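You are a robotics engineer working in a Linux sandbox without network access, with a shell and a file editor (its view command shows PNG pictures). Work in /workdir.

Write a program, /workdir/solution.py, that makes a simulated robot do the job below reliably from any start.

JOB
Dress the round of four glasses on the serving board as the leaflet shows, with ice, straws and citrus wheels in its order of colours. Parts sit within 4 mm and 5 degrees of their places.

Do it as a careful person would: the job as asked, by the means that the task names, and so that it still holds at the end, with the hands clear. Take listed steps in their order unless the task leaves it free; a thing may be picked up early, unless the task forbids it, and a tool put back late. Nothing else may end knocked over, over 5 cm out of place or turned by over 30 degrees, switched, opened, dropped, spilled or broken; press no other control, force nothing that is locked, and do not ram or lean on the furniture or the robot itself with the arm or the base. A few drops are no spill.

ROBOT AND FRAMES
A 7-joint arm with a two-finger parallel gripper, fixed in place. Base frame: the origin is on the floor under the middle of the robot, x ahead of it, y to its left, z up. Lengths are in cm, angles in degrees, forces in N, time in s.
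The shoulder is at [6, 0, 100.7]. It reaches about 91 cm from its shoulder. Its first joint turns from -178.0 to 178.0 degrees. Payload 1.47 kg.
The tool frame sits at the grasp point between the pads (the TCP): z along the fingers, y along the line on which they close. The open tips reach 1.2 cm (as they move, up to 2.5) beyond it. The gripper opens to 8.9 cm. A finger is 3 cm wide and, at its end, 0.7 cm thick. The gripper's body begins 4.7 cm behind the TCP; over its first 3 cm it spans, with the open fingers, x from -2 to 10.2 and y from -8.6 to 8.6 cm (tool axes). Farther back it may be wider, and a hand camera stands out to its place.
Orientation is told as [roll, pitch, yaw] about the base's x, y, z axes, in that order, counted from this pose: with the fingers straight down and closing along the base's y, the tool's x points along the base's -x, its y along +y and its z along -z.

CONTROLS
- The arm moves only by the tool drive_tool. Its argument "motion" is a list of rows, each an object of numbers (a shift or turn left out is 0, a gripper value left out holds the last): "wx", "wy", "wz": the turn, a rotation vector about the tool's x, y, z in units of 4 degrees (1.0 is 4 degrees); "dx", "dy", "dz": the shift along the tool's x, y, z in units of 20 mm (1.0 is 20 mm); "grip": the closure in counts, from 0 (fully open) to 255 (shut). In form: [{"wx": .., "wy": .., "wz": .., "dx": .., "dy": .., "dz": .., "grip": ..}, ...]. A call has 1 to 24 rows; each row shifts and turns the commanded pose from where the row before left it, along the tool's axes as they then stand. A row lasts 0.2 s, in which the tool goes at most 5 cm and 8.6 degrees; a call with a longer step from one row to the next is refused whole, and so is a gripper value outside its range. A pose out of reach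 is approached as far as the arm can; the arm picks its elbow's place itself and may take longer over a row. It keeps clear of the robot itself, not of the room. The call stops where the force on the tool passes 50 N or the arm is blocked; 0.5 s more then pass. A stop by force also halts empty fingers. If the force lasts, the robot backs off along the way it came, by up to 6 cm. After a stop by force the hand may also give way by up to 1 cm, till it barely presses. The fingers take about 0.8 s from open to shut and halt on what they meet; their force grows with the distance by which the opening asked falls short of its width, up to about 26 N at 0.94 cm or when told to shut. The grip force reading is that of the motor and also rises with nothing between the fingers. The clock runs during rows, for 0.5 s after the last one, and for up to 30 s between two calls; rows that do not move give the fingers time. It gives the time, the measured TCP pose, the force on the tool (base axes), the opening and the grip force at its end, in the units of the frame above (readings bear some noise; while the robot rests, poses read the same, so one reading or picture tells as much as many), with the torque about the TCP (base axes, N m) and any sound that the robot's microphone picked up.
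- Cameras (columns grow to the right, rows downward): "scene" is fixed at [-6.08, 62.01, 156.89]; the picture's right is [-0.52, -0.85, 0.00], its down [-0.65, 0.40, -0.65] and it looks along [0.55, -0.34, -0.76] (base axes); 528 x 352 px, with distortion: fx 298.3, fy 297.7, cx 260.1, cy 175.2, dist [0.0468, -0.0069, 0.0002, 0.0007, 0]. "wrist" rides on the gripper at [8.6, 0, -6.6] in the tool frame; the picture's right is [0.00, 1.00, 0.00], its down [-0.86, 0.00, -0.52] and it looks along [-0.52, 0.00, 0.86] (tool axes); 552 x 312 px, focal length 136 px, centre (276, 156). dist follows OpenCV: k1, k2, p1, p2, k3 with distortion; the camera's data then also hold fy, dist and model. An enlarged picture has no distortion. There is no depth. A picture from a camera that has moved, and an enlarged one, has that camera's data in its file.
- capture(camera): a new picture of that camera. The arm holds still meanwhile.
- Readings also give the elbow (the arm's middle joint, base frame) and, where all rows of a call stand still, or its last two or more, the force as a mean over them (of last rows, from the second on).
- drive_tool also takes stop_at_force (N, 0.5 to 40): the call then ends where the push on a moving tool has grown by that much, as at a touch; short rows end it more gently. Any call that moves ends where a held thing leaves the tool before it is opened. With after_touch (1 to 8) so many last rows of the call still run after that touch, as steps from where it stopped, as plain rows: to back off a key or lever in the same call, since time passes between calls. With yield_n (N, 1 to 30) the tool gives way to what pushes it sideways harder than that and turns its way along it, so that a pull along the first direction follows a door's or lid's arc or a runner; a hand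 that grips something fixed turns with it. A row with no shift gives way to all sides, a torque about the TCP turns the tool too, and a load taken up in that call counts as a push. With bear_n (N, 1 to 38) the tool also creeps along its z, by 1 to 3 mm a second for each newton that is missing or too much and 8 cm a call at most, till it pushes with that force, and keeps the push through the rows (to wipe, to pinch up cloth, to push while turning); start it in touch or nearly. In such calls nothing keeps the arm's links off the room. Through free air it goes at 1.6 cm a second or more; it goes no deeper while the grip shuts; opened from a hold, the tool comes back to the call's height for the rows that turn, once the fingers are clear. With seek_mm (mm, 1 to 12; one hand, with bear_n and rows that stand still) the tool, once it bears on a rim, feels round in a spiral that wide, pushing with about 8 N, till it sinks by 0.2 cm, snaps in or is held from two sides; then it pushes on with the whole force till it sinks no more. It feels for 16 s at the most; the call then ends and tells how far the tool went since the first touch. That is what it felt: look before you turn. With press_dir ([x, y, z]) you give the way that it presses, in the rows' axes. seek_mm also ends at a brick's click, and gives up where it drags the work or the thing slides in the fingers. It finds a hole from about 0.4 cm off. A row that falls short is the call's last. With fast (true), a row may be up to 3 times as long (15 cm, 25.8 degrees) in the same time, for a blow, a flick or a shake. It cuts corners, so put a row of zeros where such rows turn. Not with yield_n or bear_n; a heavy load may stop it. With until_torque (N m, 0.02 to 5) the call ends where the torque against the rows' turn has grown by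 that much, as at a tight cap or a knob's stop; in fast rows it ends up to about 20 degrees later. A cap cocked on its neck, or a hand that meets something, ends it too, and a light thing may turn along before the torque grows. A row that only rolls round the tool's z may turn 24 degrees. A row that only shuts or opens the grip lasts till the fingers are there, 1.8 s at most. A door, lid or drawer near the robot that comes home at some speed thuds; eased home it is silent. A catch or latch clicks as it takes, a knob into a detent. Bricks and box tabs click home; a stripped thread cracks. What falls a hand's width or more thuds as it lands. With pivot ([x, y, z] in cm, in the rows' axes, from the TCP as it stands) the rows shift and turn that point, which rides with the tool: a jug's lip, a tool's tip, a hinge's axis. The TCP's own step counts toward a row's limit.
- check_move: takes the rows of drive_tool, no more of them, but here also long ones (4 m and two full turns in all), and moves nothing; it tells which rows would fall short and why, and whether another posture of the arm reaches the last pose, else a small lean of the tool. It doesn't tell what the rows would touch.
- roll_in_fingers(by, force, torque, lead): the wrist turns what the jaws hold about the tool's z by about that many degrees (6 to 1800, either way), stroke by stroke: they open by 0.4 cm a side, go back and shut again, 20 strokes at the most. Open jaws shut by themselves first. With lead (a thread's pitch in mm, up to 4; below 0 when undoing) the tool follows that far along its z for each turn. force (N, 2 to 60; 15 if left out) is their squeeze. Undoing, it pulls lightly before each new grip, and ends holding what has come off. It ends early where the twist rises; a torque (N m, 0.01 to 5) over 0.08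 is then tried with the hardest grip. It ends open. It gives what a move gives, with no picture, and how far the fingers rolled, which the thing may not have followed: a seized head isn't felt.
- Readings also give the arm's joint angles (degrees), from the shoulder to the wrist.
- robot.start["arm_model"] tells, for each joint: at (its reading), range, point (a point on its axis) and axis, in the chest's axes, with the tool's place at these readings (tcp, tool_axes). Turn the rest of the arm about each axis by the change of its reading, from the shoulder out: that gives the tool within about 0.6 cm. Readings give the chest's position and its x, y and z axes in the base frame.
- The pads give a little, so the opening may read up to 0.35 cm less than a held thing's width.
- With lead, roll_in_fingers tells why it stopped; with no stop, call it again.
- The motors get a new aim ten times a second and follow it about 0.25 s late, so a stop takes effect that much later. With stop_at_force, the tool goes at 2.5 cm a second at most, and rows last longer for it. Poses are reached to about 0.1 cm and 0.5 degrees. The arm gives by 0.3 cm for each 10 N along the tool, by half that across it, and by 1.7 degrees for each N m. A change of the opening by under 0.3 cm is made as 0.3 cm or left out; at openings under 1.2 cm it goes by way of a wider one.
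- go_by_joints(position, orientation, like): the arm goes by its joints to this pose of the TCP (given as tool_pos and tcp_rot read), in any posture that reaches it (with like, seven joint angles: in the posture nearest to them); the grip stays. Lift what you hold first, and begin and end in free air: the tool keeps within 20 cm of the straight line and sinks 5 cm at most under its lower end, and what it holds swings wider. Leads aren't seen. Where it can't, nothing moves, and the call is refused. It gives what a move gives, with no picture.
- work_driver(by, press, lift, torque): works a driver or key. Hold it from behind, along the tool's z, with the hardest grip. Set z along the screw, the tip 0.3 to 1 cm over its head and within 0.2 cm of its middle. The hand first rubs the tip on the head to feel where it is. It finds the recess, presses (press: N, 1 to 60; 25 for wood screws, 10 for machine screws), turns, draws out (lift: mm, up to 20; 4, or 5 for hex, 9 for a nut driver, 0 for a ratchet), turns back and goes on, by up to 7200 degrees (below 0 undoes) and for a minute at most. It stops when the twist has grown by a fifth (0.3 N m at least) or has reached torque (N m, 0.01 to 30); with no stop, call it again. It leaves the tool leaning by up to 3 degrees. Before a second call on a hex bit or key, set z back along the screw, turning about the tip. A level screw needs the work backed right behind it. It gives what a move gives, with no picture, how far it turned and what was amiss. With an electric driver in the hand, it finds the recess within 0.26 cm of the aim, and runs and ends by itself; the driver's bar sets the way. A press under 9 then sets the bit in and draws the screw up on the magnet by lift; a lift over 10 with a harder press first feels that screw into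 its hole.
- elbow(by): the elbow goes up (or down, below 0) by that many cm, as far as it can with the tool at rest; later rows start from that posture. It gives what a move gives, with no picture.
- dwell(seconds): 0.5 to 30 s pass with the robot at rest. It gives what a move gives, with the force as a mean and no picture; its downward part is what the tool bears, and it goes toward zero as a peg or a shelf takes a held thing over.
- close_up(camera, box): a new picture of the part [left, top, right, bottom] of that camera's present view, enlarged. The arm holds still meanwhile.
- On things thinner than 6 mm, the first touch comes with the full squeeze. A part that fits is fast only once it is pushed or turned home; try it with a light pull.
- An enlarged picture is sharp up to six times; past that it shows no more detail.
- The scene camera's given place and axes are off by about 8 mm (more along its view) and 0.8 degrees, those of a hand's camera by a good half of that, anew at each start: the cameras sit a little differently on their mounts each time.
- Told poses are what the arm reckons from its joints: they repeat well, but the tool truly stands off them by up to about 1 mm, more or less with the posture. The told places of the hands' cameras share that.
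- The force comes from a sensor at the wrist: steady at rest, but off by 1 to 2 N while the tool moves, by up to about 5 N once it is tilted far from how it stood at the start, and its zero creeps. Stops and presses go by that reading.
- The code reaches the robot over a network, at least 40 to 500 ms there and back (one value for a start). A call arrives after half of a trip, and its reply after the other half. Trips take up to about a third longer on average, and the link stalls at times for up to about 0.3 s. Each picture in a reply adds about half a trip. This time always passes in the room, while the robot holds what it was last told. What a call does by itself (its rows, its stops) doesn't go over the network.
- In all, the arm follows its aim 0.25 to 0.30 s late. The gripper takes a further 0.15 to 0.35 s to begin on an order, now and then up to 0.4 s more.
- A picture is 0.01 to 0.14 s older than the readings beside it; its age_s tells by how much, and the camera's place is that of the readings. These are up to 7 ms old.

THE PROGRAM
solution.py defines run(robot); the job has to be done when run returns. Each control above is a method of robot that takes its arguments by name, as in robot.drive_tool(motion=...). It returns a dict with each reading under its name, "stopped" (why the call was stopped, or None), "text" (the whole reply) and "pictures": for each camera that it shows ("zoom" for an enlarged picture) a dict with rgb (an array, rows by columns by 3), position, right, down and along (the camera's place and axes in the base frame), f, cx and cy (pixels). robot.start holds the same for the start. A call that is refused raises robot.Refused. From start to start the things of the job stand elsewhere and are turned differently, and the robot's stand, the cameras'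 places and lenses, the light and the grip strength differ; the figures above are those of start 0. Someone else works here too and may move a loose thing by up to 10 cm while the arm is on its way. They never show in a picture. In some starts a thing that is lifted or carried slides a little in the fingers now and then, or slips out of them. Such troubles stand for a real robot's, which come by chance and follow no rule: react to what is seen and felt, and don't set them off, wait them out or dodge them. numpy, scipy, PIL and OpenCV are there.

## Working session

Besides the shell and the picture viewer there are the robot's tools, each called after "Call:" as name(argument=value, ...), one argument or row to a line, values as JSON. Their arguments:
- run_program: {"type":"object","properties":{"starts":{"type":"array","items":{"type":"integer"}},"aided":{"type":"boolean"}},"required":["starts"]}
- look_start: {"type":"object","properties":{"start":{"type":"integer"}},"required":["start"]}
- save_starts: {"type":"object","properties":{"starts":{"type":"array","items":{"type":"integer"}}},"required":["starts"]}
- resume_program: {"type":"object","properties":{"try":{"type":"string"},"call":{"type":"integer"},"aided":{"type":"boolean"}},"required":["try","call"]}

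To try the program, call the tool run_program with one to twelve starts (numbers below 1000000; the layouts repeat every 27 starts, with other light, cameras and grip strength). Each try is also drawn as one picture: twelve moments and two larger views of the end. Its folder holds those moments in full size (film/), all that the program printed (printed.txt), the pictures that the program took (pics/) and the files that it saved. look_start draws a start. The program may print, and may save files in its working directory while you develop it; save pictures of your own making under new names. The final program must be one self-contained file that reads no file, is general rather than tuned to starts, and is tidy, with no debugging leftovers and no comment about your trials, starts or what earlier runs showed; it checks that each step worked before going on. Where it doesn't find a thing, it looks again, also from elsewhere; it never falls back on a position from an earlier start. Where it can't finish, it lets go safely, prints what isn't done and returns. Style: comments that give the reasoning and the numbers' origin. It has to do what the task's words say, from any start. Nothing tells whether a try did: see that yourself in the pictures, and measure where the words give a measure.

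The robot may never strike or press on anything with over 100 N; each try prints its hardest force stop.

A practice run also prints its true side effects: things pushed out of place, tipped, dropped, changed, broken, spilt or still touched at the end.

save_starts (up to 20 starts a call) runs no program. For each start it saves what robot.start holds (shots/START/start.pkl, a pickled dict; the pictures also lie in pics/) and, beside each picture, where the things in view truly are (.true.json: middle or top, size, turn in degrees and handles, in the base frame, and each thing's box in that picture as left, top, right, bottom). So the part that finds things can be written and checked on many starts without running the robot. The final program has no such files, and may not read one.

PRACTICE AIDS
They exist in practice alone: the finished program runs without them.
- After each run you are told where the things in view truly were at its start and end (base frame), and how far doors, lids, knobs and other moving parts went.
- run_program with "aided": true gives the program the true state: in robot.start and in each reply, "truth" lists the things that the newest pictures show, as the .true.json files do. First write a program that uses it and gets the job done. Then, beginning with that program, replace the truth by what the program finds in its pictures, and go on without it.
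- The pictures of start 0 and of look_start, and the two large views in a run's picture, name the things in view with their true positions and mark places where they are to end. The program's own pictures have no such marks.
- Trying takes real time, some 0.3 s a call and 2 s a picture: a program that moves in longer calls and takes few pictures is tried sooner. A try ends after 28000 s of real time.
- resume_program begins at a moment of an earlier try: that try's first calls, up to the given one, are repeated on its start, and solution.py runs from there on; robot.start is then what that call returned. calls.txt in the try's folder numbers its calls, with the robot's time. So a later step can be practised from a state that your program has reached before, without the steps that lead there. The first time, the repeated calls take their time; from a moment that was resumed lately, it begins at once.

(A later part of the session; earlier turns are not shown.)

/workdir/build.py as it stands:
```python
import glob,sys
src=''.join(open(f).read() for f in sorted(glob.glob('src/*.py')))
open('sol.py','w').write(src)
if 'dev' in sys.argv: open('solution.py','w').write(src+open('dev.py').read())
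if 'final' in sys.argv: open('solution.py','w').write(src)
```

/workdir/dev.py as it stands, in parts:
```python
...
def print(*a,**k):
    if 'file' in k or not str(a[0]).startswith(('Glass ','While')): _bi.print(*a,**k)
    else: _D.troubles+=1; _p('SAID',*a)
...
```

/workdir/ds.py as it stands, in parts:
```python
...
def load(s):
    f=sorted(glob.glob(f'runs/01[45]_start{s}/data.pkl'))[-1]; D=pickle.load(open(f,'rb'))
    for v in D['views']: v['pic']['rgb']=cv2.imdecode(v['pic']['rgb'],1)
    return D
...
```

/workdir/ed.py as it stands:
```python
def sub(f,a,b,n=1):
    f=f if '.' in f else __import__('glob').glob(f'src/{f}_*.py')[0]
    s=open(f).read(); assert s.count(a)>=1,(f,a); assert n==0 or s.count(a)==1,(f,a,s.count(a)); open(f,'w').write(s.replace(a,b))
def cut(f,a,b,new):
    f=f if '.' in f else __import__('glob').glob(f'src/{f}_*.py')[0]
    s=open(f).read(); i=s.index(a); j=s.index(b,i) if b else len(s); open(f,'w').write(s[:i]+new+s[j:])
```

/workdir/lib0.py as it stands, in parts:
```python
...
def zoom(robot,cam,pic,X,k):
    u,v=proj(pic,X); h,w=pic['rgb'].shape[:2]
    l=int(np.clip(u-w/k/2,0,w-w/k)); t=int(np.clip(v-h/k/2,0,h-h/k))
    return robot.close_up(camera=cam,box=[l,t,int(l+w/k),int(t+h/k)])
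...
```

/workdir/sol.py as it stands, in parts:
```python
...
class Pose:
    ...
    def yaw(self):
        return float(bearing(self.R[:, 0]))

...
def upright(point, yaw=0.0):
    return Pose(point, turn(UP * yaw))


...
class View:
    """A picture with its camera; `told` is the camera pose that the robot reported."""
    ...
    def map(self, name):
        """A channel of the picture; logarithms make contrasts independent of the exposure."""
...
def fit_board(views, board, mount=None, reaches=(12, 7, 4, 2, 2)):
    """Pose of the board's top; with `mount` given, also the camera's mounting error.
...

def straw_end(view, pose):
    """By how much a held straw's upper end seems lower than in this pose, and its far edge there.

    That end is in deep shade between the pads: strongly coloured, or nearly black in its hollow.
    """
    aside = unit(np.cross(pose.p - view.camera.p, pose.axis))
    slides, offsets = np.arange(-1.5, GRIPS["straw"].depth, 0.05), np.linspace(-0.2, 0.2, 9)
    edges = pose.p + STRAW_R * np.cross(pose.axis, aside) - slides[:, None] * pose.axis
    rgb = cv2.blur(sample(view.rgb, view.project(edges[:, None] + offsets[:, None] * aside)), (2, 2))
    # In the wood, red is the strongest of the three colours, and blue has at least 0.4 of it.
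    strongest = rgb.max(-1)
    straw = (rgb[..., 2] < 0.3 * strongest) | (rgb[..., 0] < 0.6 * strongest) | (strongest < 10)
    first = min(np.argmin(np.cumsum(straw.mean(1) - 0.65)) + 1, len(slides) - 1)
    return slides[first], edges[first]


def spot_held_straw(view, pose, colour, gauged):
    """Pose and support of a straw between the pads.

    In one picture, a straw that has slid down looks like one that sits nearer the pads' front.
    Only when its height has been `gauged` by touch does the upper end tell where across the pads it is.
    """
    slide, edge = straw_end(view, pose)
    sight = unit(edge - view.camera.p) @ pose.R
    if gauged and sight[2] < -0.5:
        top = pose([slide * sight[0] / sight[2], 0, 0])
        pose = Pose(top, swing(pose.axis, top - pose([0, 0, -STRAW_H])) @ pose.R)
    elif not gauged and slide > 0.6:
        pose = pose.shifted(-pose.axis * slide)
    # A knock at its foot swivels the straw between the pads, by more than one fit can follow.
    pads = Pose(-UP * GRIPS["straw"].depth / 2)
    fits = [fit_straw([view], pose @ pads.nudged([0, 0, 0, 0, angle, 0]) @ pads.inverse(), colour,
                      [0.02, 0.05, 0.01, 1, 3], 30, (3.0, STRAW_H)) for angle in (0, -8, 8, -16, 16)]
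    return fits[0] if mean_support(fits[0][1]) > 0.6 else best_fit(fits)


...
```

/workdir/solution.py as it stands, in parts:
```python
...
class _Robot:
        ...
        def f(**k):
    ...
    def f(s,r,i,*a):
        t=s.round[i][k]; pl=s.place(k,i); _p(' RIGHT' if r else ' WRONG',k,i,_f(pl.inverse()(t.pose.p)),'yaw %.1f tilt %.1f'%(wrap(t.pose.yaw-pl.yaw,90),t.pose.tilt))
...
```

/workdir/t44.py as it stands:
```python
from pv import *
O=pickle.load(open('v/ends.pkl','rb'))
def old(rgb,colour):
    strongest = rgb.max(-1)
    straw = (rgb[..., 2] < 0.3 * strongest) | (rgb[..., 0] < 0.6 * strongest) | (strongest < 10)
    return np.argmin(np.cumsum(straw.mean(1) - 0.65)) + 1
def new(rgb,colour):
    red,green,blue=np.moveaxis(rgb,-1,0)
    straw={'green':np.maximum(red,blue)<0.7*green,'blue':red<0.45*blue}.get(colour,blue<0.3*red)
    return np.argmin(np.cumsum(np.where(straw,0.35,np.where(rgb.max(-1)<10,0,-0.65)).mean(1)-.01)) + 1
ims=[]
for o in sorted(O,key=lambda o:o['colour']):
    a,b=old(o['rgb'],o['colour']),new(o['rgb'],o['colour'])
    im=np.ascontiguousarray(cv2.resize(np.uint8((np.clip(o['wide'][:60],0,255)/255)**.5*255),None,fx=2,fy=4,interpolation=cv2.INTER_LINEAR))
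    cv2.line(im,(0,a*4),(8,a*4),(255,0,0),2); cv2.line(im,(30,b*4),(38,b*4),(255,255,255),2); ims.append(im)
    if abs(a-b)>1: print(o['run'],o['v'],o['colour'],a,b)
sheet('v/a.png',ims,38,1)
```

View /workdir/v/a.png

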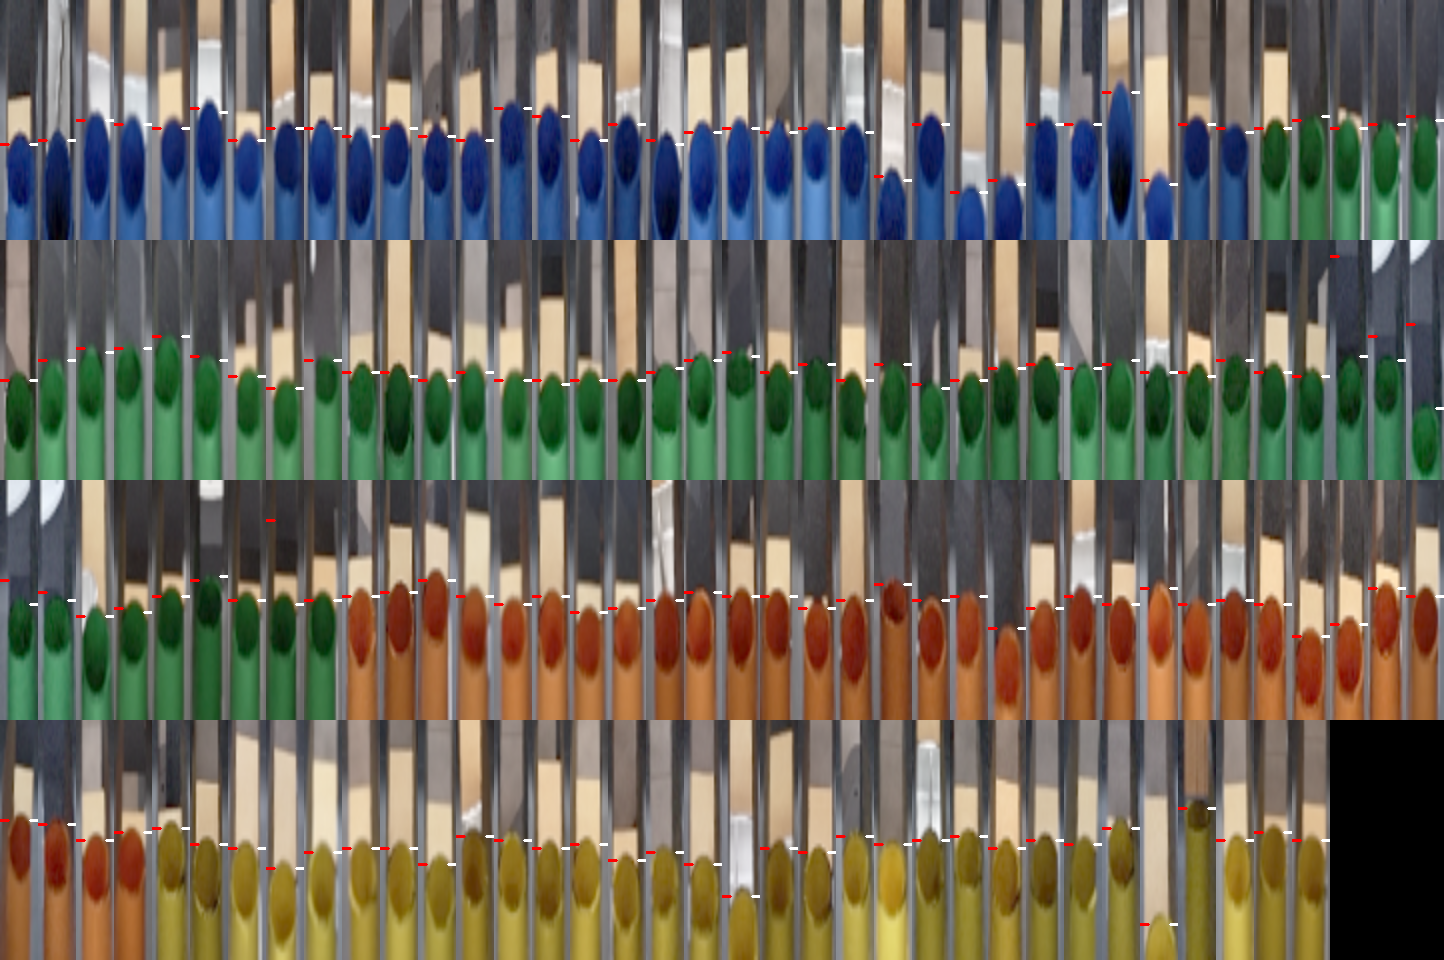

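```bash
cd /workdir && python - <<'E'
from ed import *
sub('e','def straw_end(view, pose):','def straw_end(view, pose, colour):')
sub('e','slide, edge = straw_end(view, pose)','slide, edge = straw_end(view, pose, colour)')
sub('e','''    # In the wood, red is the strongest of the three colours, and blue has at least 0.4 of it.
    strongest = rgb.max(-1)
    straw = (rgb[..., 2] < 0.3 * strongest) | (rgb[..., 0] < 0.6 * strongest) | (strongest < 10)
    first = min(np.argmin(np.cumsum(straw.mean(1) - 0.65)) + 1, len(slides) - 1)
''','''    # In the wood, blue is at least 0.4 of red; in the robot's dark stand, red is at least 0.5 of blue.
    red, green, blue = np.moveaxis(rgb + 1, -1, 0)
    hues = {"green": np.maximum(red, blue) < 0.65 * green, "blue": red < 0.45 * blue}
    votes = np.where(hues.get(colour, blue < 0.3 * red), 0.35, np.where(rgb.max(-1) < 10, -0.05, -0.65))
    first = min(np.argmin(np.cumsum(votes.mean(1))) + 1, len(slides) - 1)
''')
E
cat > t45.py <<'E'
from t44 import *
def new(rgb,colour):
    red, green, blue = np.moveaxis(rgb + 1, -1, 0)
    hues = {"green": np.maximum(red, blue) < 0.65 * green, "blue": red < 0.45 * blue}
    votes = np.where(hues.get(colour, blue < 0.3 * red), 0.35, np.where(rgb.max(-1) < 10, -0.05, -0.65))
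    return np.argmin(np.cumsum(votes.mean(1))) + 1, votes.mean(1)
for c in 'green','blue','orange','yellow':
    S=[o for o in O if o['colour']==c]
    d=[new(o['rgb'],c)[0]-old(o['rgb'],c) for o in S]; print(c,np.array(d))
    print('  body votes',np.sort([np.cumsum(new(o['rgb'],c)[1])[-1]-np.cumsum(new(o['rgb'],c)[1]).min() for o in S])[:6].round(1))
    print('  ratio',np.sort([np.median({'green':lambda r:r[...,[0,2]].max(-1)/r[...,1],'blue':lambda r:r[...,0]/r[...,2]}.get(c,lambda r:r[...,2]/r[...,0])(o['rgb'][-8:]+1)) for o in S])[-8:].round(2))
E
python t45.py | tail -16; python build.py
```

```text
040_start2004 127 green 28 30
040_start2016 199 green 10 31
green [ 1 -1  0  0  1  0  1  1  0  1  1  0  0  0  0  1  0  0  0  1  0  1  0  0
  1  0  0  0  0  1  0  1  0  0  0  0  1  0  0  0 25  6 21  6  2  0  1  0
  0  0 21  0]
  body votes [13.7 15.5 15.6 15.7 15.8 15.8]
  ratio [0.48 0.49 0.49 0.49 0.5  0.5  0.51 0.52]
blue [0 0 0 0 0 1 0 0 0 0 0 0 0 0 0 0 0 1 0 0 0 0 1 1 0 0 1 0 0 1 1 0 1]
  body votes [11.7 12.4 12.6 12.8 14.1 15.9]
  ratio [0.15 0.15 0.16 0.19 0.19 0.19 0.2  0.21]
orange [0 0 0 0 0 0 0 0 0 0 0 0 0 0 0 0 0 0 0 0 0 0 0 0 0 0 0 0 0 0 0 0 1]
  body votes [15.1 15.4 15.9 16.8 17.3 17.4]
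  ratio [0.13 0.13 0.13 0.14 0.14 0.14 0.15 0.15]
yellow [0 0 0 0 0 0 0 0 0 0 0 0 0 0 0 0 1 0 0 0 0 0 0 0 0 0 0 0 0 0 0]
  body votes [ 7.  12.7 15.4 15.5 16.1 16.3]
  ratio [0.17 0.17 0.18 0.18 0.18 0.2  0.2  0.3 ]
```

```bash
cd /workdir && sed -i 's/np.maximum(red, blue) < 0.65 \* green/np.maximum(red, blue) < 0.7 * green/' src/e_garnish.py && python build.py final && cp -r src src_v40 && cp solution.py final_v40.py && awk 'length>110' solution.py; python -c "import solution"; grep -nE "truth|open\(|pickle|DEV" solution.py; wc -l solution.py
```

```text
2449 solution.py
```

Call:
run_program(
  starts=[20,21,22,23,24,25,26],
)

```text
start 20: the program ran to its end; ended at 1064 s after 714 calls; force stops 0; side effects: none; picture: runs/041_start20/film.png
truly, at the start (base frame, cm): serving board middle [52.4, 33.6, 75.1], turned -49.0 degrees; collins glass middle [50.5, 51.1, 80.7], turned 129.0 degrees; long ice block middle [18.6, 40.5, 79.0], turned -45.0 degrees; cocktail straw middle [73.1, 11.5, 84.3], turned 136.0 degrees; lime wheel middle [70.9, 19.3, 78.4], turned -44.0 degrees; collins glass middle [25.4, 53.5, 81.3], turned -18.0 degrees; long ice block middle [38.3, 33.1, 78.4], turned 27.0 degrees; cocktail straw middle [64.7, 3.0, 84.3], turned 136.0 degrees; orange wheel middle [61.1, 9.3, 78.4], turned -44.0 degrees; collins glass middle [34.9, 50.3, 81.3], turned 18.0 degrees; long ice block middle [58.9, 42.8, 78.4], turned 3.0 degrees; cocktail straw middle [77.3, 15.8, 84.3], turned 136.0 degrees; collins glass middle [25.9, 37.6, 81.3], turned 123.0 degrees; long ice block middle [54.8, 16.7, 78.4], turned 114.0 degrees; cocktail straw middle [68.9, 7.2, 84.3], turned 136.0 degrees; lemon wheel middle [66.0, 14.3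, 78.4], turned -44.0 degrees
truly, at the end (base frame, cm): serving board middle [52.4, 33.6, 75.1], turned -49.0 degrees; collins glass middle [60.6, 23.9, 81.9], turned 3.0 degrees; long ice block middle [44.1, 43.1, 80.8], turned -140.0 degrees; cocktail straw middle [45.6, 44.4, 85.9], turned 172.0 degrees; lime wheel middle [45.8, 41.4, 88.1], turned 133.0 degrees; collins glass middle [49.6, 36.7, 81.9], turned 172.0 degrees; long ice block middle [49.5, 36.6, 80.8], turned -51.0 degrees; cocktail straw middle [51.1, 38.0, 85.9], turned 176.0 degrees; orange wheel middle [51.3, 34.8, 88.1], turned 131.0 degrees; collins glass middle [55.1, 30.4, 81.9], turned -132.0 degrees; long ice block middle [60.6, 23.8, 80.8], turned -49.0 degrees; cocktail straw middle [56.6, 31.6, 85.9], turned 170.0 degrees; collins glass middle [44.1, 43.3, 81.9], turned 74.0 degrees; long ice block middle [55.1, 30.4, 80.8], turned 41.0 degrees; cocktail straw middle [62.2, 25.1, 85.9], turned 173.0 degrees; lemon wheel middle [62.3, 22.0, 88.1], turned -49.0 degrees
Glass 1: the glass has shifted in its recess.
Glass 4: the ice slipped out of the fingers.
The round is dressed.

start 21: the program ran to its end; ended at 1012 s after 614 calls; force stops 0; side effects: none; picture: runs/041_start21/film.png
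truly, at the start (base frame, cm): serving board middle [40.6, 44.2, 75.1], turned -45.0 degrees; collins glass middle [37.6, 62.7, 80.7], turned 0.0 degrees; long ice block middle [25.2, 67.6, 79.0], turned 75.0 degrees; cocktail straw middle [56.3, 16.3, 84.3], turned 133.0 degrees; lime wheel middle [54.3, 24.1, 78.4], turned -47.0 degrees; collins glass middle [31.4, 80.2, 80.7], turned -59.0 degrees; long ice block middle [34.9, 37.2, 78.4], turned 53.0 degrees; cocktail straw middle [47.6, 8.0, 84.3], turned 133.0 degrees; orange wheel middle [44.2, 14.5, 78.4], turned -47.0 degrees; collins glass middle [5.3, 45.4, 80.7], turned -65.0 degrees; long ice block middle [51.9, 49.8, 78.4], turned -31.0 degrees; cocktail straw middle [60.6, 20.4, 84.3], turned 133.0 degrees; collins glass middle [12.6, 63.0, 81.3], turned 107.0 degrees; long ice block middle [57.5, 40.7, 78.4], turned 72.0 degrees; cocktail straw middle [51.9, 12.2, 84.3], turned 133.0 degrees; lemon wheel middle [49.3, 19.3, 78.4], turned -47.0 degrees
truly, at the end (base frame, cm): serving board middle [40.6, 44.2, 75.1], turned -45.0 degrees; collins glass middle [43.7, 41.2, 81.9], turned -121.0 degrees; long ice block middle [49.6, 35.2, 80.8], turned -44.0 degrees; cocktail straw middle [33.0, 54.6, 85.9], turned 165.0 degrees; lime wheel middle [33.4, 51.4, 88.1], turned -45.0 degrees; collins glass middle [49.6, 35.3, 81.9], turned -25.0 degrees; long ice block middle [31.6, 53.2, 80.8], turned -46.0 degrees; cocktail straw middle [38.9, 48.7, 85.9], turned 166.0 degrees; orange wheel middle [39.4, 45.5, 88.1], turned 135.0 degrees; collins glass middle [31.6, 53.3, 81.9], turned 115.0 degrees; long ice block middle [43.6, 41.2, 80.8], turned -136.0 degrees; cocktail straw middle [45.0,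 42.5, 85.9], turned 154.0 degrees; collins glass middle [37.7, 47.3, 81.9], turned -58.0 degrees; long ice block middle [37.7, 47.2, 80.8], turned 134.0 degrees; cocktail straw middle [51.0, 36.6, 85.9], turned 166.0 degrees; lemon wheel middle [51.4, 33.5, 88.1], turned 135.0 degrees
Glass 4: the glass slid too far in the fingers to be carried.
The round is dressed.

start 22: the program ran to its end; ended at 1069 s after 694 calls; force stops 0; side effects: none; picture: runs/041_start22/film.png
truly, at the start (base frame, cm): serving board middle [43.0, 34.8, 75.1], turned -44.0 degrees; collins glass middle [25.5, 67.0, 81.1], turned -118.0 degrees; long ice block middle [31.8, 15.0, 78.4], turned 90.0 degrees; cocktail straw middle [68.0, 12.1, 84.3], turned 152.0 degrees; lime wheel middle [63.7, 19.0, 78.4], turned -28.0 degrees; collins glass middle [29.4, 57.6, 81.3], turned -117.0 degrees; long ice block middle [26.9, 21.6, 78.4], turned -16.0 degrees; cocktail straw middle [62.3, 1.6, 84.3], turned 152.0 degrees; orange wheel middle [57.1, 6.6, 78.4], turned -28.0 degrees; collins glass middle [11.9, 57.1, 81.3], turned -148.0 degrees; long ice block middle [16.3, 30.0, 78.4], turned -159.0 degrees; cocktail straw middle [70.8, 17.4, 84.3], turned 152.0 degrees; collins glass middle [43.0, 48.8, 80.7], turned -55.0 degrees; long ice block middle [26.6, 37.3, 78.4], turned -103.0 degrees; cocktail straw middle [65.2, 6.9, 84.3], turned 152.0 degrees; lemon wheel middle [60.4, 12.8, 78.4], turned -28.0 degrees
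truly, at the end (base frame, cm): serving board middle [43.0, 34.8, 75.1], turned -44.0 degrees; collins glass middle [52.1, 26.0, 81.9], turned 123.0 degrees; long ice block middle [34.1, 43.7, 80.8], turned -135.0 degrees; cocktail straw middle [35.5, 45.3, 85.9], turned -170.0 degrees; lime wheel middle [35.9, 42.1, 88.1], turned 137.0 degrees; collins glass middle [46.1, 31.8, 81.9], turned 93.0 degrees; long ice block middle [40.0, 37.7, 80.8], turned -135.0 degrees; cocktail straw middle [41.5, 39.3, 85.9], turned -170.0 degrees; orange wheel middle [41.8, 36.1, 88.1], turned 134.0 degrees; collins glass middle [34.0, 43.8, 81.9], turned 48.0 degrees; long ice block middle [46.0, 31.8, 80.8], turned 46.0 degrees; cocktail straw middle [47.4, 33.3, 85.9], turned 180.0 degrees; collins glass middle [40.0, 37.8, 81.9], turned -114.0 degrees; long ice block middle [52.1, 25.8, 80.8], turned 135.0 degrees; cocktail straw middle [53.6, 27.3, 85.9], turned -144.0 degrees; lemon wheel middle [53.9, 24.2, 88.1], turned 134.0 degrees
The round is dressed.

start 23: the program ran to its end; ended at 1132 s after 645 calls; force stops 0; side effects: none; picture: runs/041_start23/film.png
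truly, at the start (base frame, cm): serving board middle [40.9, 38.4, 75.1], turned -54.0 degrees; collins glass middle [10.9, 42.5, 81.2], turned 47.0 degrees; long ice block middle [48.8, 16.0, 78.4], turned 164.0 degrees; cocktail straw middle [70.8, 21.8, 84.3], turned 139.0 degrees; lime wheel middle [68.1, 29.4, 78.4], turned -41.0 degrees; collins glass middle [34.4, 68.7, 80.7], turned 12.0 degrees; long ice block middle [50.0, 48.4, 78.4], turned -175.0 degrees; cocktail straw middle [62.9, 12.8, 84.3], turned 139.0 degrees; orange wheel middle [58.9, 18.9, 78.4], turned -41.0 degrees; collins glass middle [4.7, 54.6, 81.3], turned -162.0 degrees; long ice block middle [33.0, 20.9, 78.4], turned -124.0 degrees; cocktail straw middle [74.7, 26.3, 84.3], turned 139.0 degrees; collins glass middle [17.5, 63.6, 81.3], turned 78.0 degrees; long ice block middle [42.5, 57.0, 78.4], turned 94.0 degrees; cocktail straw middle [66.8, 17.3, 84.3], turned 139.0 degrees; lemon wheel middle [63.5, 24.2, 78.4], turned -41.0 degrees
truly, at the end (base frame, cm): serving board middle [40.9, 38.4, 75.1], turned -53.0 degrees; collins glass middle [33.3, 48.6, 81.9], turned -171.0 degrees; long ice block middle [38.3, 41.6, 80.8], turned 127.0 degrees; cocktail straw middle [34.9, 49.7, 85.9], turned 109.0 degrees; lime wheel middle [34.9, 46.6, 88.1], turned 126.0 degrees; collins glass middle [48.4, 28.1, 81.9], turned -131.0 degrees; long ice block middle [43.4, 34.8, 80.8], turned 125.0 degrees; cocktail straw middle [39.9, 42.8, 85.9], turned 153.0 degrees; orange wheel middle [39.9, 39.6, 88.1], turned 126.0 degrees; collins glass middle [38.4, 41.7, 81.9], turned 100.0 degrees; long ice block middle [33.3, 48.5, 80.8], turned 127.0 degrees; cocktail straw middle [45.1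, 36.1, 85.9], turned 161.0 degrees; collins glass middle [43.5, 34.9, 81.9], turned -96.0 degrees; long ice block middle [48.4, 27.9, 80.8], turned -53.0 degrees; cocktail straw middle [50.1, 29.2, 85.9], turned 166.0 degrees; lemon wheel middle [50.0, 26.0, 88.1], turned 126.0 degrees
The round is dressed.

start 24: the program ran to its end; ended at 1245 s after 740 calls; force stops 0; side effects: none; picture: runs/041_start24/film.png
truly, at the start (base frame, cm): serving board middle [47.7, 44.2, 75.1], turned -45.0 degrees; collins glass middle [42.6, 64.4, 80.7], turned -102.0 degrees; long ice block middle [18.0, 46.0, 78.4], turned -136.0 degrees; cocktail straw middle [63.4, 15.8, 84.3], turned 136.0 degrees; lime wheel middle [61.1, 23.6, 78.4], turned -44.0 degrees; collins glass middle [16.6, 67.6, 81.3], turned 48.0 degrees; long ice block middle [49.9, 30.2, 78.4], turned -91.0 degrees; cocktail straw middle [55.1, 7.2, 84.3], turned 136.0 degrees; orange wheel middle [51.4, 13.4, 78.4], turned -44.0 degrees; collins glass middle [25.2, 51.3, 81.1], turned 102.0 degrees; long ice block middle [65.7, 7.0, 78.4], turned -136.0 degrees; cocktail straw middle [67.5, 20.2, 84.3], turned 136.0 degrees; collins glass middle [54.0, 53.0, 80.7], turned 135.0 degrees; long ice block middle [45.6, 17.4, 78.4], turned 88.0 degrees; cocktail straw middle [59.2, 11.5, 84.3], turned 136.0 degrees; lemon wheel middle [56.2, 18.5, 78.4], turned -44.0 degrees
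truly, at the end (base frame, cm): serving board middle [47.7, 44.2, 75.1], turned -45.0 degrees; collins glass middle [50.7, 41.1, 81.9], turned 153.0 degrees; long ice block middle [44.7, 47.0, 80.8], turned 134.0 degrees; cocktail straw middle [40.1, 54.6, 85.9], turned 152.0 degrees; lime wheel middle [40.4, 51.5, 88.1], turned 134.0 degrees; collins glass middle [44.7, 47.1, 81.9], turned -56.0 degrees; long ice block middle [50.6, 41.1, 80.8], turned -135.0 degrees; cocktail straw middle [46.1, 48.6, 85.9], turned 171.0 degrees; orange wheel middle [46.6, 45.3, 88.1], turned 135.0 degrees; collins glass middle [38.6, 53.2, 81.9], turned -42.0 degrees; long ice block middle [56.7, 35.1, 80.8], turned -136.0 degrees; cocktail straw middle [52.0, 42.4, 85.9], turned 153.0 degrees; collins glass middle [56.7, 35.1, 81.9], turned 48.0 degrees; long ice block middle [38.7, 53.0, 80.8], turned 46.0 degrees; cocktail straw middle [58.0, 36.6, 85.9], turned 177.0 degrees; lemon wheel middle [58.5, 33.5, 88.1], turned 135.0 degrees
Glass 3: the glass slid too far in the fingers to be carried.
Glass 2: the ice slipped out of the fingers.
Glass 1: the pictures don't agree on how the straw leans.
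The round is dressed.

start 25: the program ran to its end; ended at 1083 s after 739 calls; force stops 0; side effects: none; picture: runs/041_start25/film.png
truly, at the start (base frame, cm): serving board middle [34.6, 40.4, 75.1], turned -51.0 degrees; collins glass middle [0.5, 52.0, 81.3], turned -118.0 degrees; long ice block middle [12.4, 33.2, 78.4], turned -92.0 degrees; cocktail straw middle [56.6, 10.3, 84.3], turned 109.0 degrees; lime wheel middle [58.1, 18.2, 78.4], turned -71.0 degrees; collins glass middle [31.7, 61.7, 80.7], turned 100.0 degrees; long ice block middle [3.6, 43.2, 78.4], turned 150.0 degrees; cocktail straw middle [45.3, 6.4, 84.3], turned 109.0 degrees; orange wheel middle [44.9, 13.7, 78.4], turned -71.0 degrees; collins glass middle [50.0, 46.6, 80.7], turned 116.0 degrees; long ice block middle [17.4, 55.6, 79.0], turned -100.0 degrees; cocktail straw middle [62.3, 12.3, 84.3], turned 109.0 degrees; collins glass middle [27.5, 74.3, 80.7], turned -12.0 degrees; long ice block middle [7.5, 38.7, 75.7], turned 18.0 degrees; cocktail straw middle [50.9, 8.3, 84.3], turned 109.0 degrees; lemon wheel middle [51.5, 15.9, 78.4], turned -71.0 degrees
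truly, at the end (base frame, cm): serving board middle [34.6, 40.4, 75.1], turned -51.0 degrees; collins glass middle [26.5, 50.3, 81.9], turned 176.0 degrees; long ice block middle [26.4, 50.3, 80.8], turned 130.0 degrees; cocktail straw middle [28.0, 51.5, 85.9], turned 130.0 degrees; lime wheel middle [28.1, 48.2, 88.1], turned -51.0 degrees; collins glass middle [37.2, 37.0, 81.9], turned -41.0 degrees; long ice block middle [31.9, 43.5, 80.8], turned 40.0 degrees; cocktail straw middle [33.4, 44.8, 85.9], turned 94.0 degrees; orange wheel middle [33.5, 41.6, 88.1], turned -50.0 degrees; collins glass middle [31.9, 43.6, 81.9], turned -9.0 degrees; long ice block middle [37.2, 37.1, 80.8], turned 130.0 degrees; cocktail straw middle [38.7, 38.1, 85.9], turned 136.0 degrees; collins glass middle [42.7, 30.6, 81.9], turned -16.0 degrees; long ice block middle [42.7, 30.4, 80.8], turned 130.0 degrees; cocktail straw middle [44.1, 31.7, 85.9], turned 147.0 degrees; lemon wheel middle [44.3, 28.5, 88.1], turned -51.0 degrees
The round is dressed.

start 26: the program ran to its end; ended at 1103 s after 718 calls; force stops 0; side effects: none; picture: runs/041_start26/film.png
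truly, at the start (base frame, cm): serving board middle [52.1, -4.0, 75.1], turned -85.0 degrees; collins glass middle [49.7, 32.6, 81.3], turned 177.0 degrees; long ice block middle [41.7, -2.8, 78.4], turned -165.0 degrees; cocktail straw middle [48.9, -37.6, 84.3], turned 97.0 degrees; lime wheel middle [52.1, -30.1, 78.4], turned -83.0 degrees; collins glass middle [40.4, 36.3, 81.3], turned 126.0 degrees; long ice block middle [28.3, -33.1, 78.4], turned -71.0 degrees; cocktail straw middle [37.0, -39.0, 84.3], turned 97.0 degrees; orange wheel middle [38.2, -31.8, 78.4], turned -83.0 degrees; collins glass middle [57.6, 21.5, 81.3], turned 34.0 degrees; long ice block middle [29.1, 27.7, 78.4], turned -8.0 degrees; cocktail straw middle [54.9, -36.9, 84.3], turned 97.0 degrees; collins glass middle [64.3, 0.7, 80.7], turned -23.0 degrees; long ice block middle [28.1, 14.1, 78.4], turned 88.0 degrees; cocktail straw middle [43.0, -38.3, 84.3], turned 97.0 degrees; lemon wheel middle [45.1, -31.0, 78.4], turned -83.0 degrees
truly, at the end (base frame, cm): serving board middle [52.1, -4.0, 75.1], turned -85.0 degrees; collins glass middle [53.2, -16.6, 81.9], turned 114.0 degrees; long ice block middle [51.7, 0.2, 80.8], turned -175.0 degrees; cocktail straw middle [52.9, 8.9, 85.9], turned 143.0 degrees; lime wheel middle [51.1, 6.3, 88.1], turned 95.0 degrees; collins glass middle [50.9, 8.8, 81.9], turned 57.0 degrees; long ice block middle [53.1, -16.6, 80.8], turned -85.0 degrees; cocktail straw middle [53.7, 0.5, 85.9], turned 153.0 degrees; orange wheel middle [52.0, -2.3, 88.1], turned 95.0 degrees; collins glass middle [51.8, 0.3, 81.9], turned -125.0 degrees; long ice block middle [52.4, -8.2, 80.8], turned -176.0 degrees; cocktail straw middle [54.3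, -8.1, 85.9], turned 149.0 degrees; collins glass middle [52.4, -8.2, 81.9], turned -157.0 degrees; long ice block middle [50.8, 8.6, 80.8], turned 4.0 degrees; cocktail straw middle [55.0, -16.4, 85.9], turned 149.0 degrees; lemon wheel middle [53.4, -19.2, 88.1], turned 95.0 degrees
Glass 2: the glass slid too far in the fingers to be carried.
The round is dressed.
```

```bash
cd /workdir; cat > /tmp/e41.txt <<'E'
20 board [52.4, 33.6, 75.1] -49; glass [60.6, 23.9, 81.9] 3; ice [44.1, 43.1, 80.8] -140; straw [45.6, 44.4, 85.9] 172; wheel [45.8, 41.4, 88.1] 133; glass [49.6, 36.7, 81.9] 172; ice [49.5, 36.6, 80.8] -51; straw [51.1, 38.0, 85.9] 176; wheel [51.3, 34.8, 88.1] 131; glass [55.1, 30.4, 81.9] -132; ice [60.6, 23.8, 80.8] -49; straw [56.6, 31.6, 85.9] 170; glass [44.1, 43.3, 81.9] 74; ice [55.1, 30.4, 80.8] 41; straw [62.2, 25.1, 85.9] 173; wheel [62.3, 22.0, 88.1] -49
21 board [40.6, 44.2, 75.1] -45; glass [43.7, 41.2, 81.9] 0; ice [49.6, 35.2, 80.8] -44; straw [33.0, 54.6, 85.9] 0; wheel [33.4, 51.4, 88.1] -45; glass [49.6, 35.3, 81.9] 0; ice [31.6, 53.2, 80.8] -46; straw [38.9, 48.7, 85.9] 0; wheel [39.4, 45.5, 88.1] 135; glass [31.6, 53.3, 81.9] 0; ice [43.6, 41.2, 80.8] -136; straw [45.0, 42.5, 85.9] 0; glass [37.7, 47.3, 81.9] 0; ice [37.7, 47.2, 80.8] 134; straw [51.0, 36.6, 85.9] 0; wheel [51.4, 33.5, 88.1] 135
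22 board [43.0, 34.8, 75.1] -44; glass [52.1, 26.0, 81.9] 0; ice [34.1, 43.7, 80.8] -135; straw [35.5, 45.3, 85.9] 0; wheel [35.9, 42.1, 88.1] 137; glass [46.1, 31.8, 81.9] 0; ice [40.0, 37.7, 80.8] -135; straw [41.5, 39.3, 85.9] 0; wheel [41.8, 36.1, 88.1] 134; glass [34.0, 43.8, 81.9] 0; ice [46.0, 31.8, 80.8] 46; straw [47.4, 33.3, 85.9] 0; glass [40.0, 37.8, 81.9] 0; ice [52.1, 25.8, 80.8] 135; straw [53.6, 27.3, 85.9] 0; wheel [53.9, 24.2, 88.1] 134
23 board [40.9, 38.4, 75.1] -53.5; glass [33.3, 48.6, 81.9] 0; ice [38.3, 41.6, 80.8] 127; straw [34.9, 49.7, 85.9] 0; wheel [34.9, 46.6, 88.1] 126; glass [48.4, 28.1, 81.9] 0; ice [43.4, 34.8, 80.8] 125; straw [39.9, 42.8, 85.9] 0; wheel [39.9, 39.6, 88.1] 126; glass [38.4, 41.7, 81.9] 0; ice [33.3, 48.5, 80.8] 127; straw [45.1, 36.1, 85.9] 0; glass [43.5, 34.9, 81.9] 0; ice [48.4, 27.9, 80.8] -53; straw [50.1, 29.2, 85.9] 0; wheel [50.0, 26.0, 88.1] 126
24 board [47.7, 44.2, 75.1] -45; glass [50.7, 41.1, 81.9] 0; ice [44.7, 47.0, 80.8] 134; straw [40.1, 54.6, 85.9] 0; wheel [40.4, 51.5, 88.1] 134; glass [44.7, 47.1, 81.9] 0; ice [50.6, 41.1, 80.8] -135; straw [46.1, 48.6, 85.9] 0; wheel [46.6, 45.3, 88.1] 135; glass [38.6, 53.2, 81.9] 0; ice [56.7, 35.1, 80.8] -136; straw [52.0, 42.4, 85.9] 0; glass [56.7, 35.1, 81.9] 0; ice [38.7, 53.0, 80.8] 46; straw [58.0, 36.6, 85.9] 0; wheel [58.5, 33.5, 88.1] 135
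25 board [34.6, 40.4, 75.1] -51; glass [26.5, 50.3, 81.9] 0; ice [26.4, 50.3, 80.8] 130; straw [28.0, 51.5, 85.9] 0; wheel [28.1, 48.2, 88.1] -51; glass [37.2, 37.0, 81.9] 0; ice [31.9, 43.5, 80.8] 40; straw [33.4, 44.8, 85.9] 0; wheel [33.5, 41.6, 88.1] -50; glass [31.9, 43.6, 81.9] 0; ice [37.2, 37.1, 80.8] 130; straw [38.7, 38.1, 85.9] 0; glass [42.7, 30.6, 81.9] 0; ice [42.7, 30.4, 80.8] 130; straw [44.1, 31.7, 85.9] 0; wheel [44.3, 28.5, 88.1] -51
26 board [52.1, -4.0, 75.1] -85; glass [53.2, -16.6, 81.9] 0; ice [51.7, 0.2, 80.8] -175; straw [52.9, 8.9, 85.9] 0; wheel [51.1, 6.3, 88.1] 95; glass [50.9, 8.8, 81.9] 0; ice [53.1, -16.6, 80.8] -85; straw [53.7, 0.5, 85.9] 0; wheel [52.0, -2.3, 88.1] 95; glass [51.8, 0.3, 81.9] 0; ice [52.4, -8.2, 80.8] -176; straw [54.3, -8.1, 85.9] 0; glass [52.4, -8.2, 81.9] 0; ice [50.8, 8.6, 80.8] 4; straw [55.0, -16.4, 85.9] 0; wheel [53.4, -19.2, 88.1] 95
E
python ev.py < /tmp/e41.txt; ls runs/041_start25 runs/041_start25/pics | head -30
```

```text
20 ok  glass 0.19 0.12 0.10 0.11 | ice 0.15 0.15 0.14 0.07 yaw 2 | straw 0.14 0.09 0.09 0.16 | wheel 0.15 0.05 0.17 yaw 2
21 ok  glass 0.11 0.13 0.10 0.15 | ice 0.10 0.10 0.10 0.19 yaw 1 | straw 0.04 0.14 0.08 0.04 | wheel 0.03 0.14 0.16 yaw 0
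22 ok  glass 0.10 0.08 0.23 0.09 | ice 0.36 0.13 0.03 0.07 yaw 1 | straw 0.40 0.25 0.05 0.09 | wheel 0.32 0.15 0.16 yaw 2
23 ok  glass 0.07 0.11 0.13 0.12 | ice 0.16 0.13 0.11 0.19 yaw 1 | straw 0.11 0.18 0.11 0.12 | wheel 0.06 0.13 0.07 yaw 0
24 ok  glass 0.11 0.12 0.10 0.10 | ice 0.15 0.04 0.06 0.17 yaw 1 | straw 0.04 0.03 0.19 0.10 | wheel 0.17 0.09 0.16 yaw 1
25 ok  glass 0.09 0.13 0.12 0.14 | ice 0.11 0.15 0.07 0.16 yaw 1 | straw 0.10 0.14 0.24 0.04 | wheel 0.14 0.10 0.05 yaw 1
26 ok  glass 0.11 0.14 0.11 0.09 | ice 0.07 0.11 0.05 0.13 yaw 1 | straw 0.04 0.10 0.12 0.20 | wheel 0.22 0.07 0.10 yaw 0
runs/041_start25:
calls.txt
film
film.png
pics
printed.txt
solution.py

runs/041_start25/pics:
000_scene.json
000_scene.png
000_wrist.json
000_wrist.png
005_zoom.json
005_zoom.png
007_zoom.json
007_zoom.png
010_zoom.json
010_zoom.png
014_zoom.json
014_zoom.png
017_zoom.json
017_zoom.png
019_zoom.json
019_zoom.png
021_zoom.json
021_zoom.png
025_zoom.json
025_zoom.png
028_zoom.json
```

View /workdir/runs/041_start25/film.png

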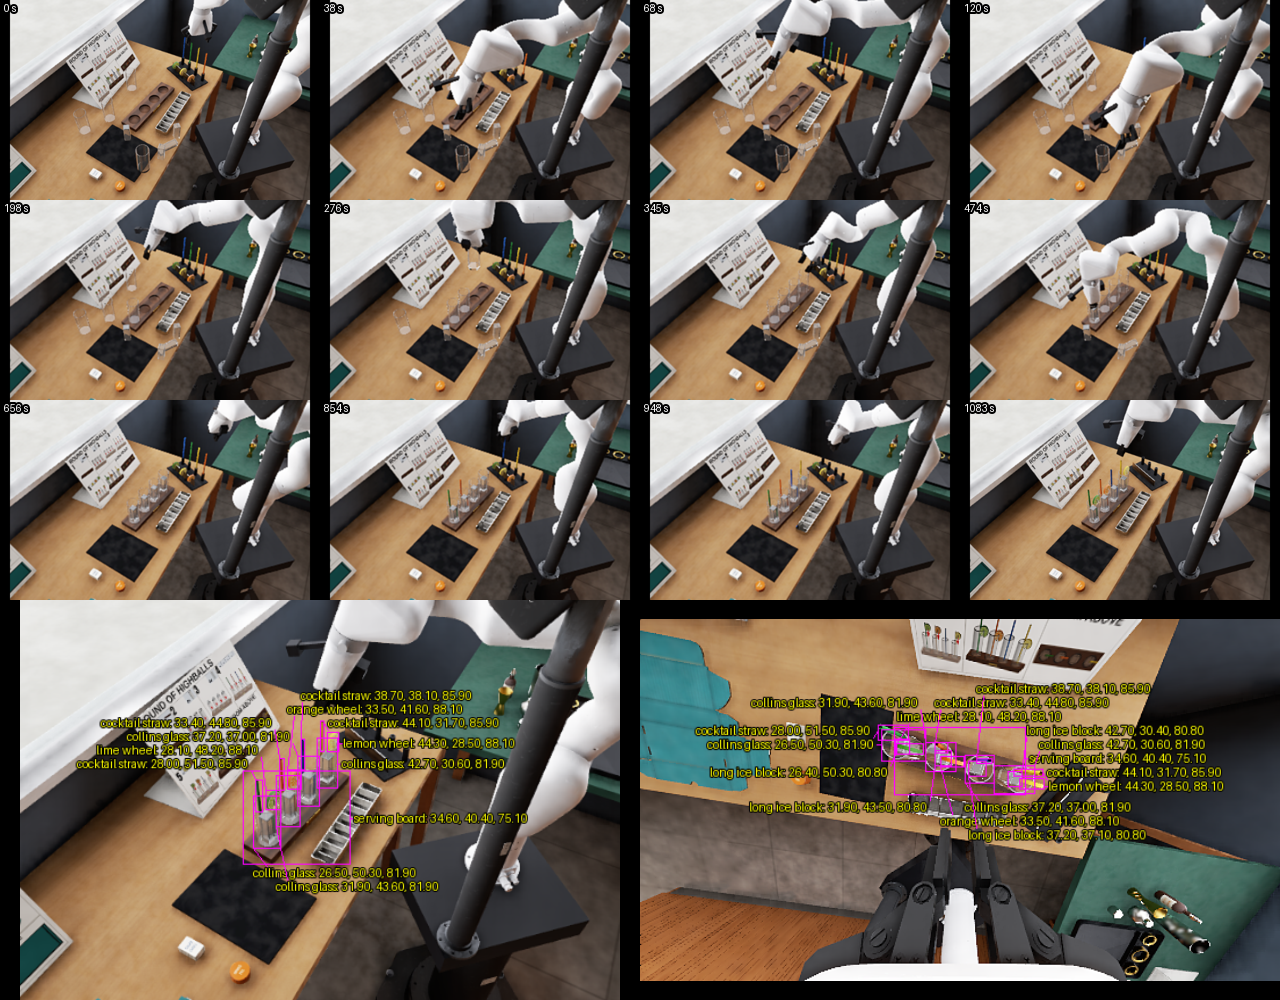

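```bash
cd /workdir && cat runs/041_start22/pics/005_zoom.json; ls runs/041_start22/pics/*zoom.png | head -9; sed -n '/^class View/,/def project/p' src/b_see.py; cat > yaw.py <<'E'
"""python yaw.py RUN x y yaw : board pose from an unaided run's calibration pictures"""
import sys,glob,json
from sol import *
def pic(f):
    d=json.load(open(f[:-4]+'.json')); d['rgb']=cv2.imread(f)[...,::-1].copy(); return View(d)
V=[pic(f) for f in sorted(glob.glob(f'runs/{sys.argv[1]}/pics/*zoom.png'))[:7]]
x,y,a=map(float,sys.argv[2:5])
b,m,s=fit_board(V,upright([x,y,76.2],a),np.zeros(6),(20,14,10,7,4,2,2)); print(b.p.round(2),round(b.yaw,2),np.round(s,2))
E
python build.py; python yaw.py 041_start22 43 34.8 -44; cmp solution.py final_v40.py
```

```text
runs/041_start22/pics/007_zoom.png
runs/041_start22/pics/009_zoom.png
runs/041_start22/pics/014_zoom.png
runs/041_start22/pics/016_zoom.png
runs/041_start22/pics/019_zoom.png
runs/041_start22/pics/024_zoom.png
runs/041_start22/pics/026_zoom.png
runs/041_start22/pics/030_zoom.png
runs/041_start22/pics/032_zoom.png
class View:
    """A picture with its camera; `told` is the camera pose that the robot reported."""

    def __init__(self, picture, mount=np.zeros(6)):
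        self.rgb = np.asarray(picture["rgb"], np.float32)
        axes = np.stack([picture[k] for k in ("right", "down", "along")], 1)
        self.told = Pose(picture["position"], Rotation.from_matrix(axes).as_matrix())
        self.camera = self.told.nudged(mount)
        self.f = float(picture["f"])
        # The told centre counts from the picture's edge, array indices from a pixel's middle.
        self.centre = np.array([picture["cx"], picture["cy"]], float) - 0.5
        self.k1 = float(picture["dist"][0]) if "dist" in picture else 0.0
        self.colours = np.log(cv2.GaussianBlur(self.rgb, (0, 0), 0.6) + 20)
        self.maps = {}
        self.fingers = None

    def project(self, points, camera=None):
[43.11 34.85 76.05] -44.53 [0.73 0.72 0.85 0.65 0.9  0.74 0.73]cat: runs/041_start22/pics/005_zoom.json: No such file or directory
```

```bash
cd /workdir && cmp solution.py final_v40.py && echo same && wc -l solution.py && cat ev.py && cat yaw.py | head -40
```

```text
same
2449 solution.py
"""python ev.py RUN (aided: last truth in data.pkl)  |  python ev.py < pasted 'truly, at the end' lines"""
import sys,re,glob,pickle,numpy as np
def judge(tag,T):
    b=[t for t in T if 'board' in t[0]][0]; a=np.radians(b[2]); R=np.array([[np.cos(a),-np.sin(a),0],[np.sin(a),np.cos(a),0],[0,0,1]])
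    out=[]; bad=0
    for key,off,z,per in (('glass',(0,0),81.95,0),('ice',(0,-.1),80.8,90),('straw',(0,1.95),85.9,0),('wheel',(2.6,0),88.1,180)):
        L=[t for t in T if key in t[0]]; es=[]; ys=[]; idx=[]
        for n,p,y in L:
            q=(np.array(p)-[*b[1][:2],0])@R; i=int(np.clip(round((q[0]-off[0]+12.75)/8.5),0,3)); idx.append(i)
            es.append(np.linalg.norm(q-[i*8.5-12.75+off[0],off[1],z]))
            if per: ys.append(abs((y-b[2]+per/2)%per-per/2))
        want={'wheel':[0,1,3]}.get(key,[0,1,2,3]); ok=(sorted(idx) if key in('glass','ice') else idx)==want
        bad+=(not ok) or max(es)>.4 or max(ys+[0])>5
        out.append('%s %s%s%s'%(key,' '.join('%.2f'%e for e in es),' yaw %d'%max(ys) if ys else '','' if ok else ' ORDER %s'%idx))
    print(tag,'BAD' if bad else 'ok ',' | '.join(out))
if len(sys.argv)>1:
    for r in sorted(glob.glob(f'runs/{sys.argv[1]}*/data.pkl')):
        D=pickle.load(open(r,'rb')); judge(r.split('/')[1],[(t['name'],t['centre'],t['yaw']) for t in D['views'][-1]['truth']])
else:
    for k,l in enumerate(sys.stdin):
        T=[(n,[float(x) for x in p.split(',')],float(y)) for n,p,y in re.findall(r'([a-z ]+?)(?: middle)? \[([^\]]+)\],? (?:turned )?(-?[\d.]+)',l)]
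        if T: judge(l.split()[0],T)
"""python yaw.py RUN x y yaw : board pose from an unaided run's calibration pictures"""
import sys,glob,json
from sol import *
def pic(f):
    d=json.load(open(f[:-4]+'.json')); d['rgb']=cv2.imread(f)[...,::-1].copy(); return View(d)
V=[pic(f) for f in sorted(glob.glob(f'runs/{sys.argv[1]}/pics/*zoom.png'))[:7]]
x,y,a=map(float,sys.argv[2:5])
b,m,s=fit_board(V,upright([x,y,76.2],a),np.zeros(6),(20,14,10,7,4,2,2)); print(b.p.round(2),round(b.yaw,2),np.round(s,2))
```

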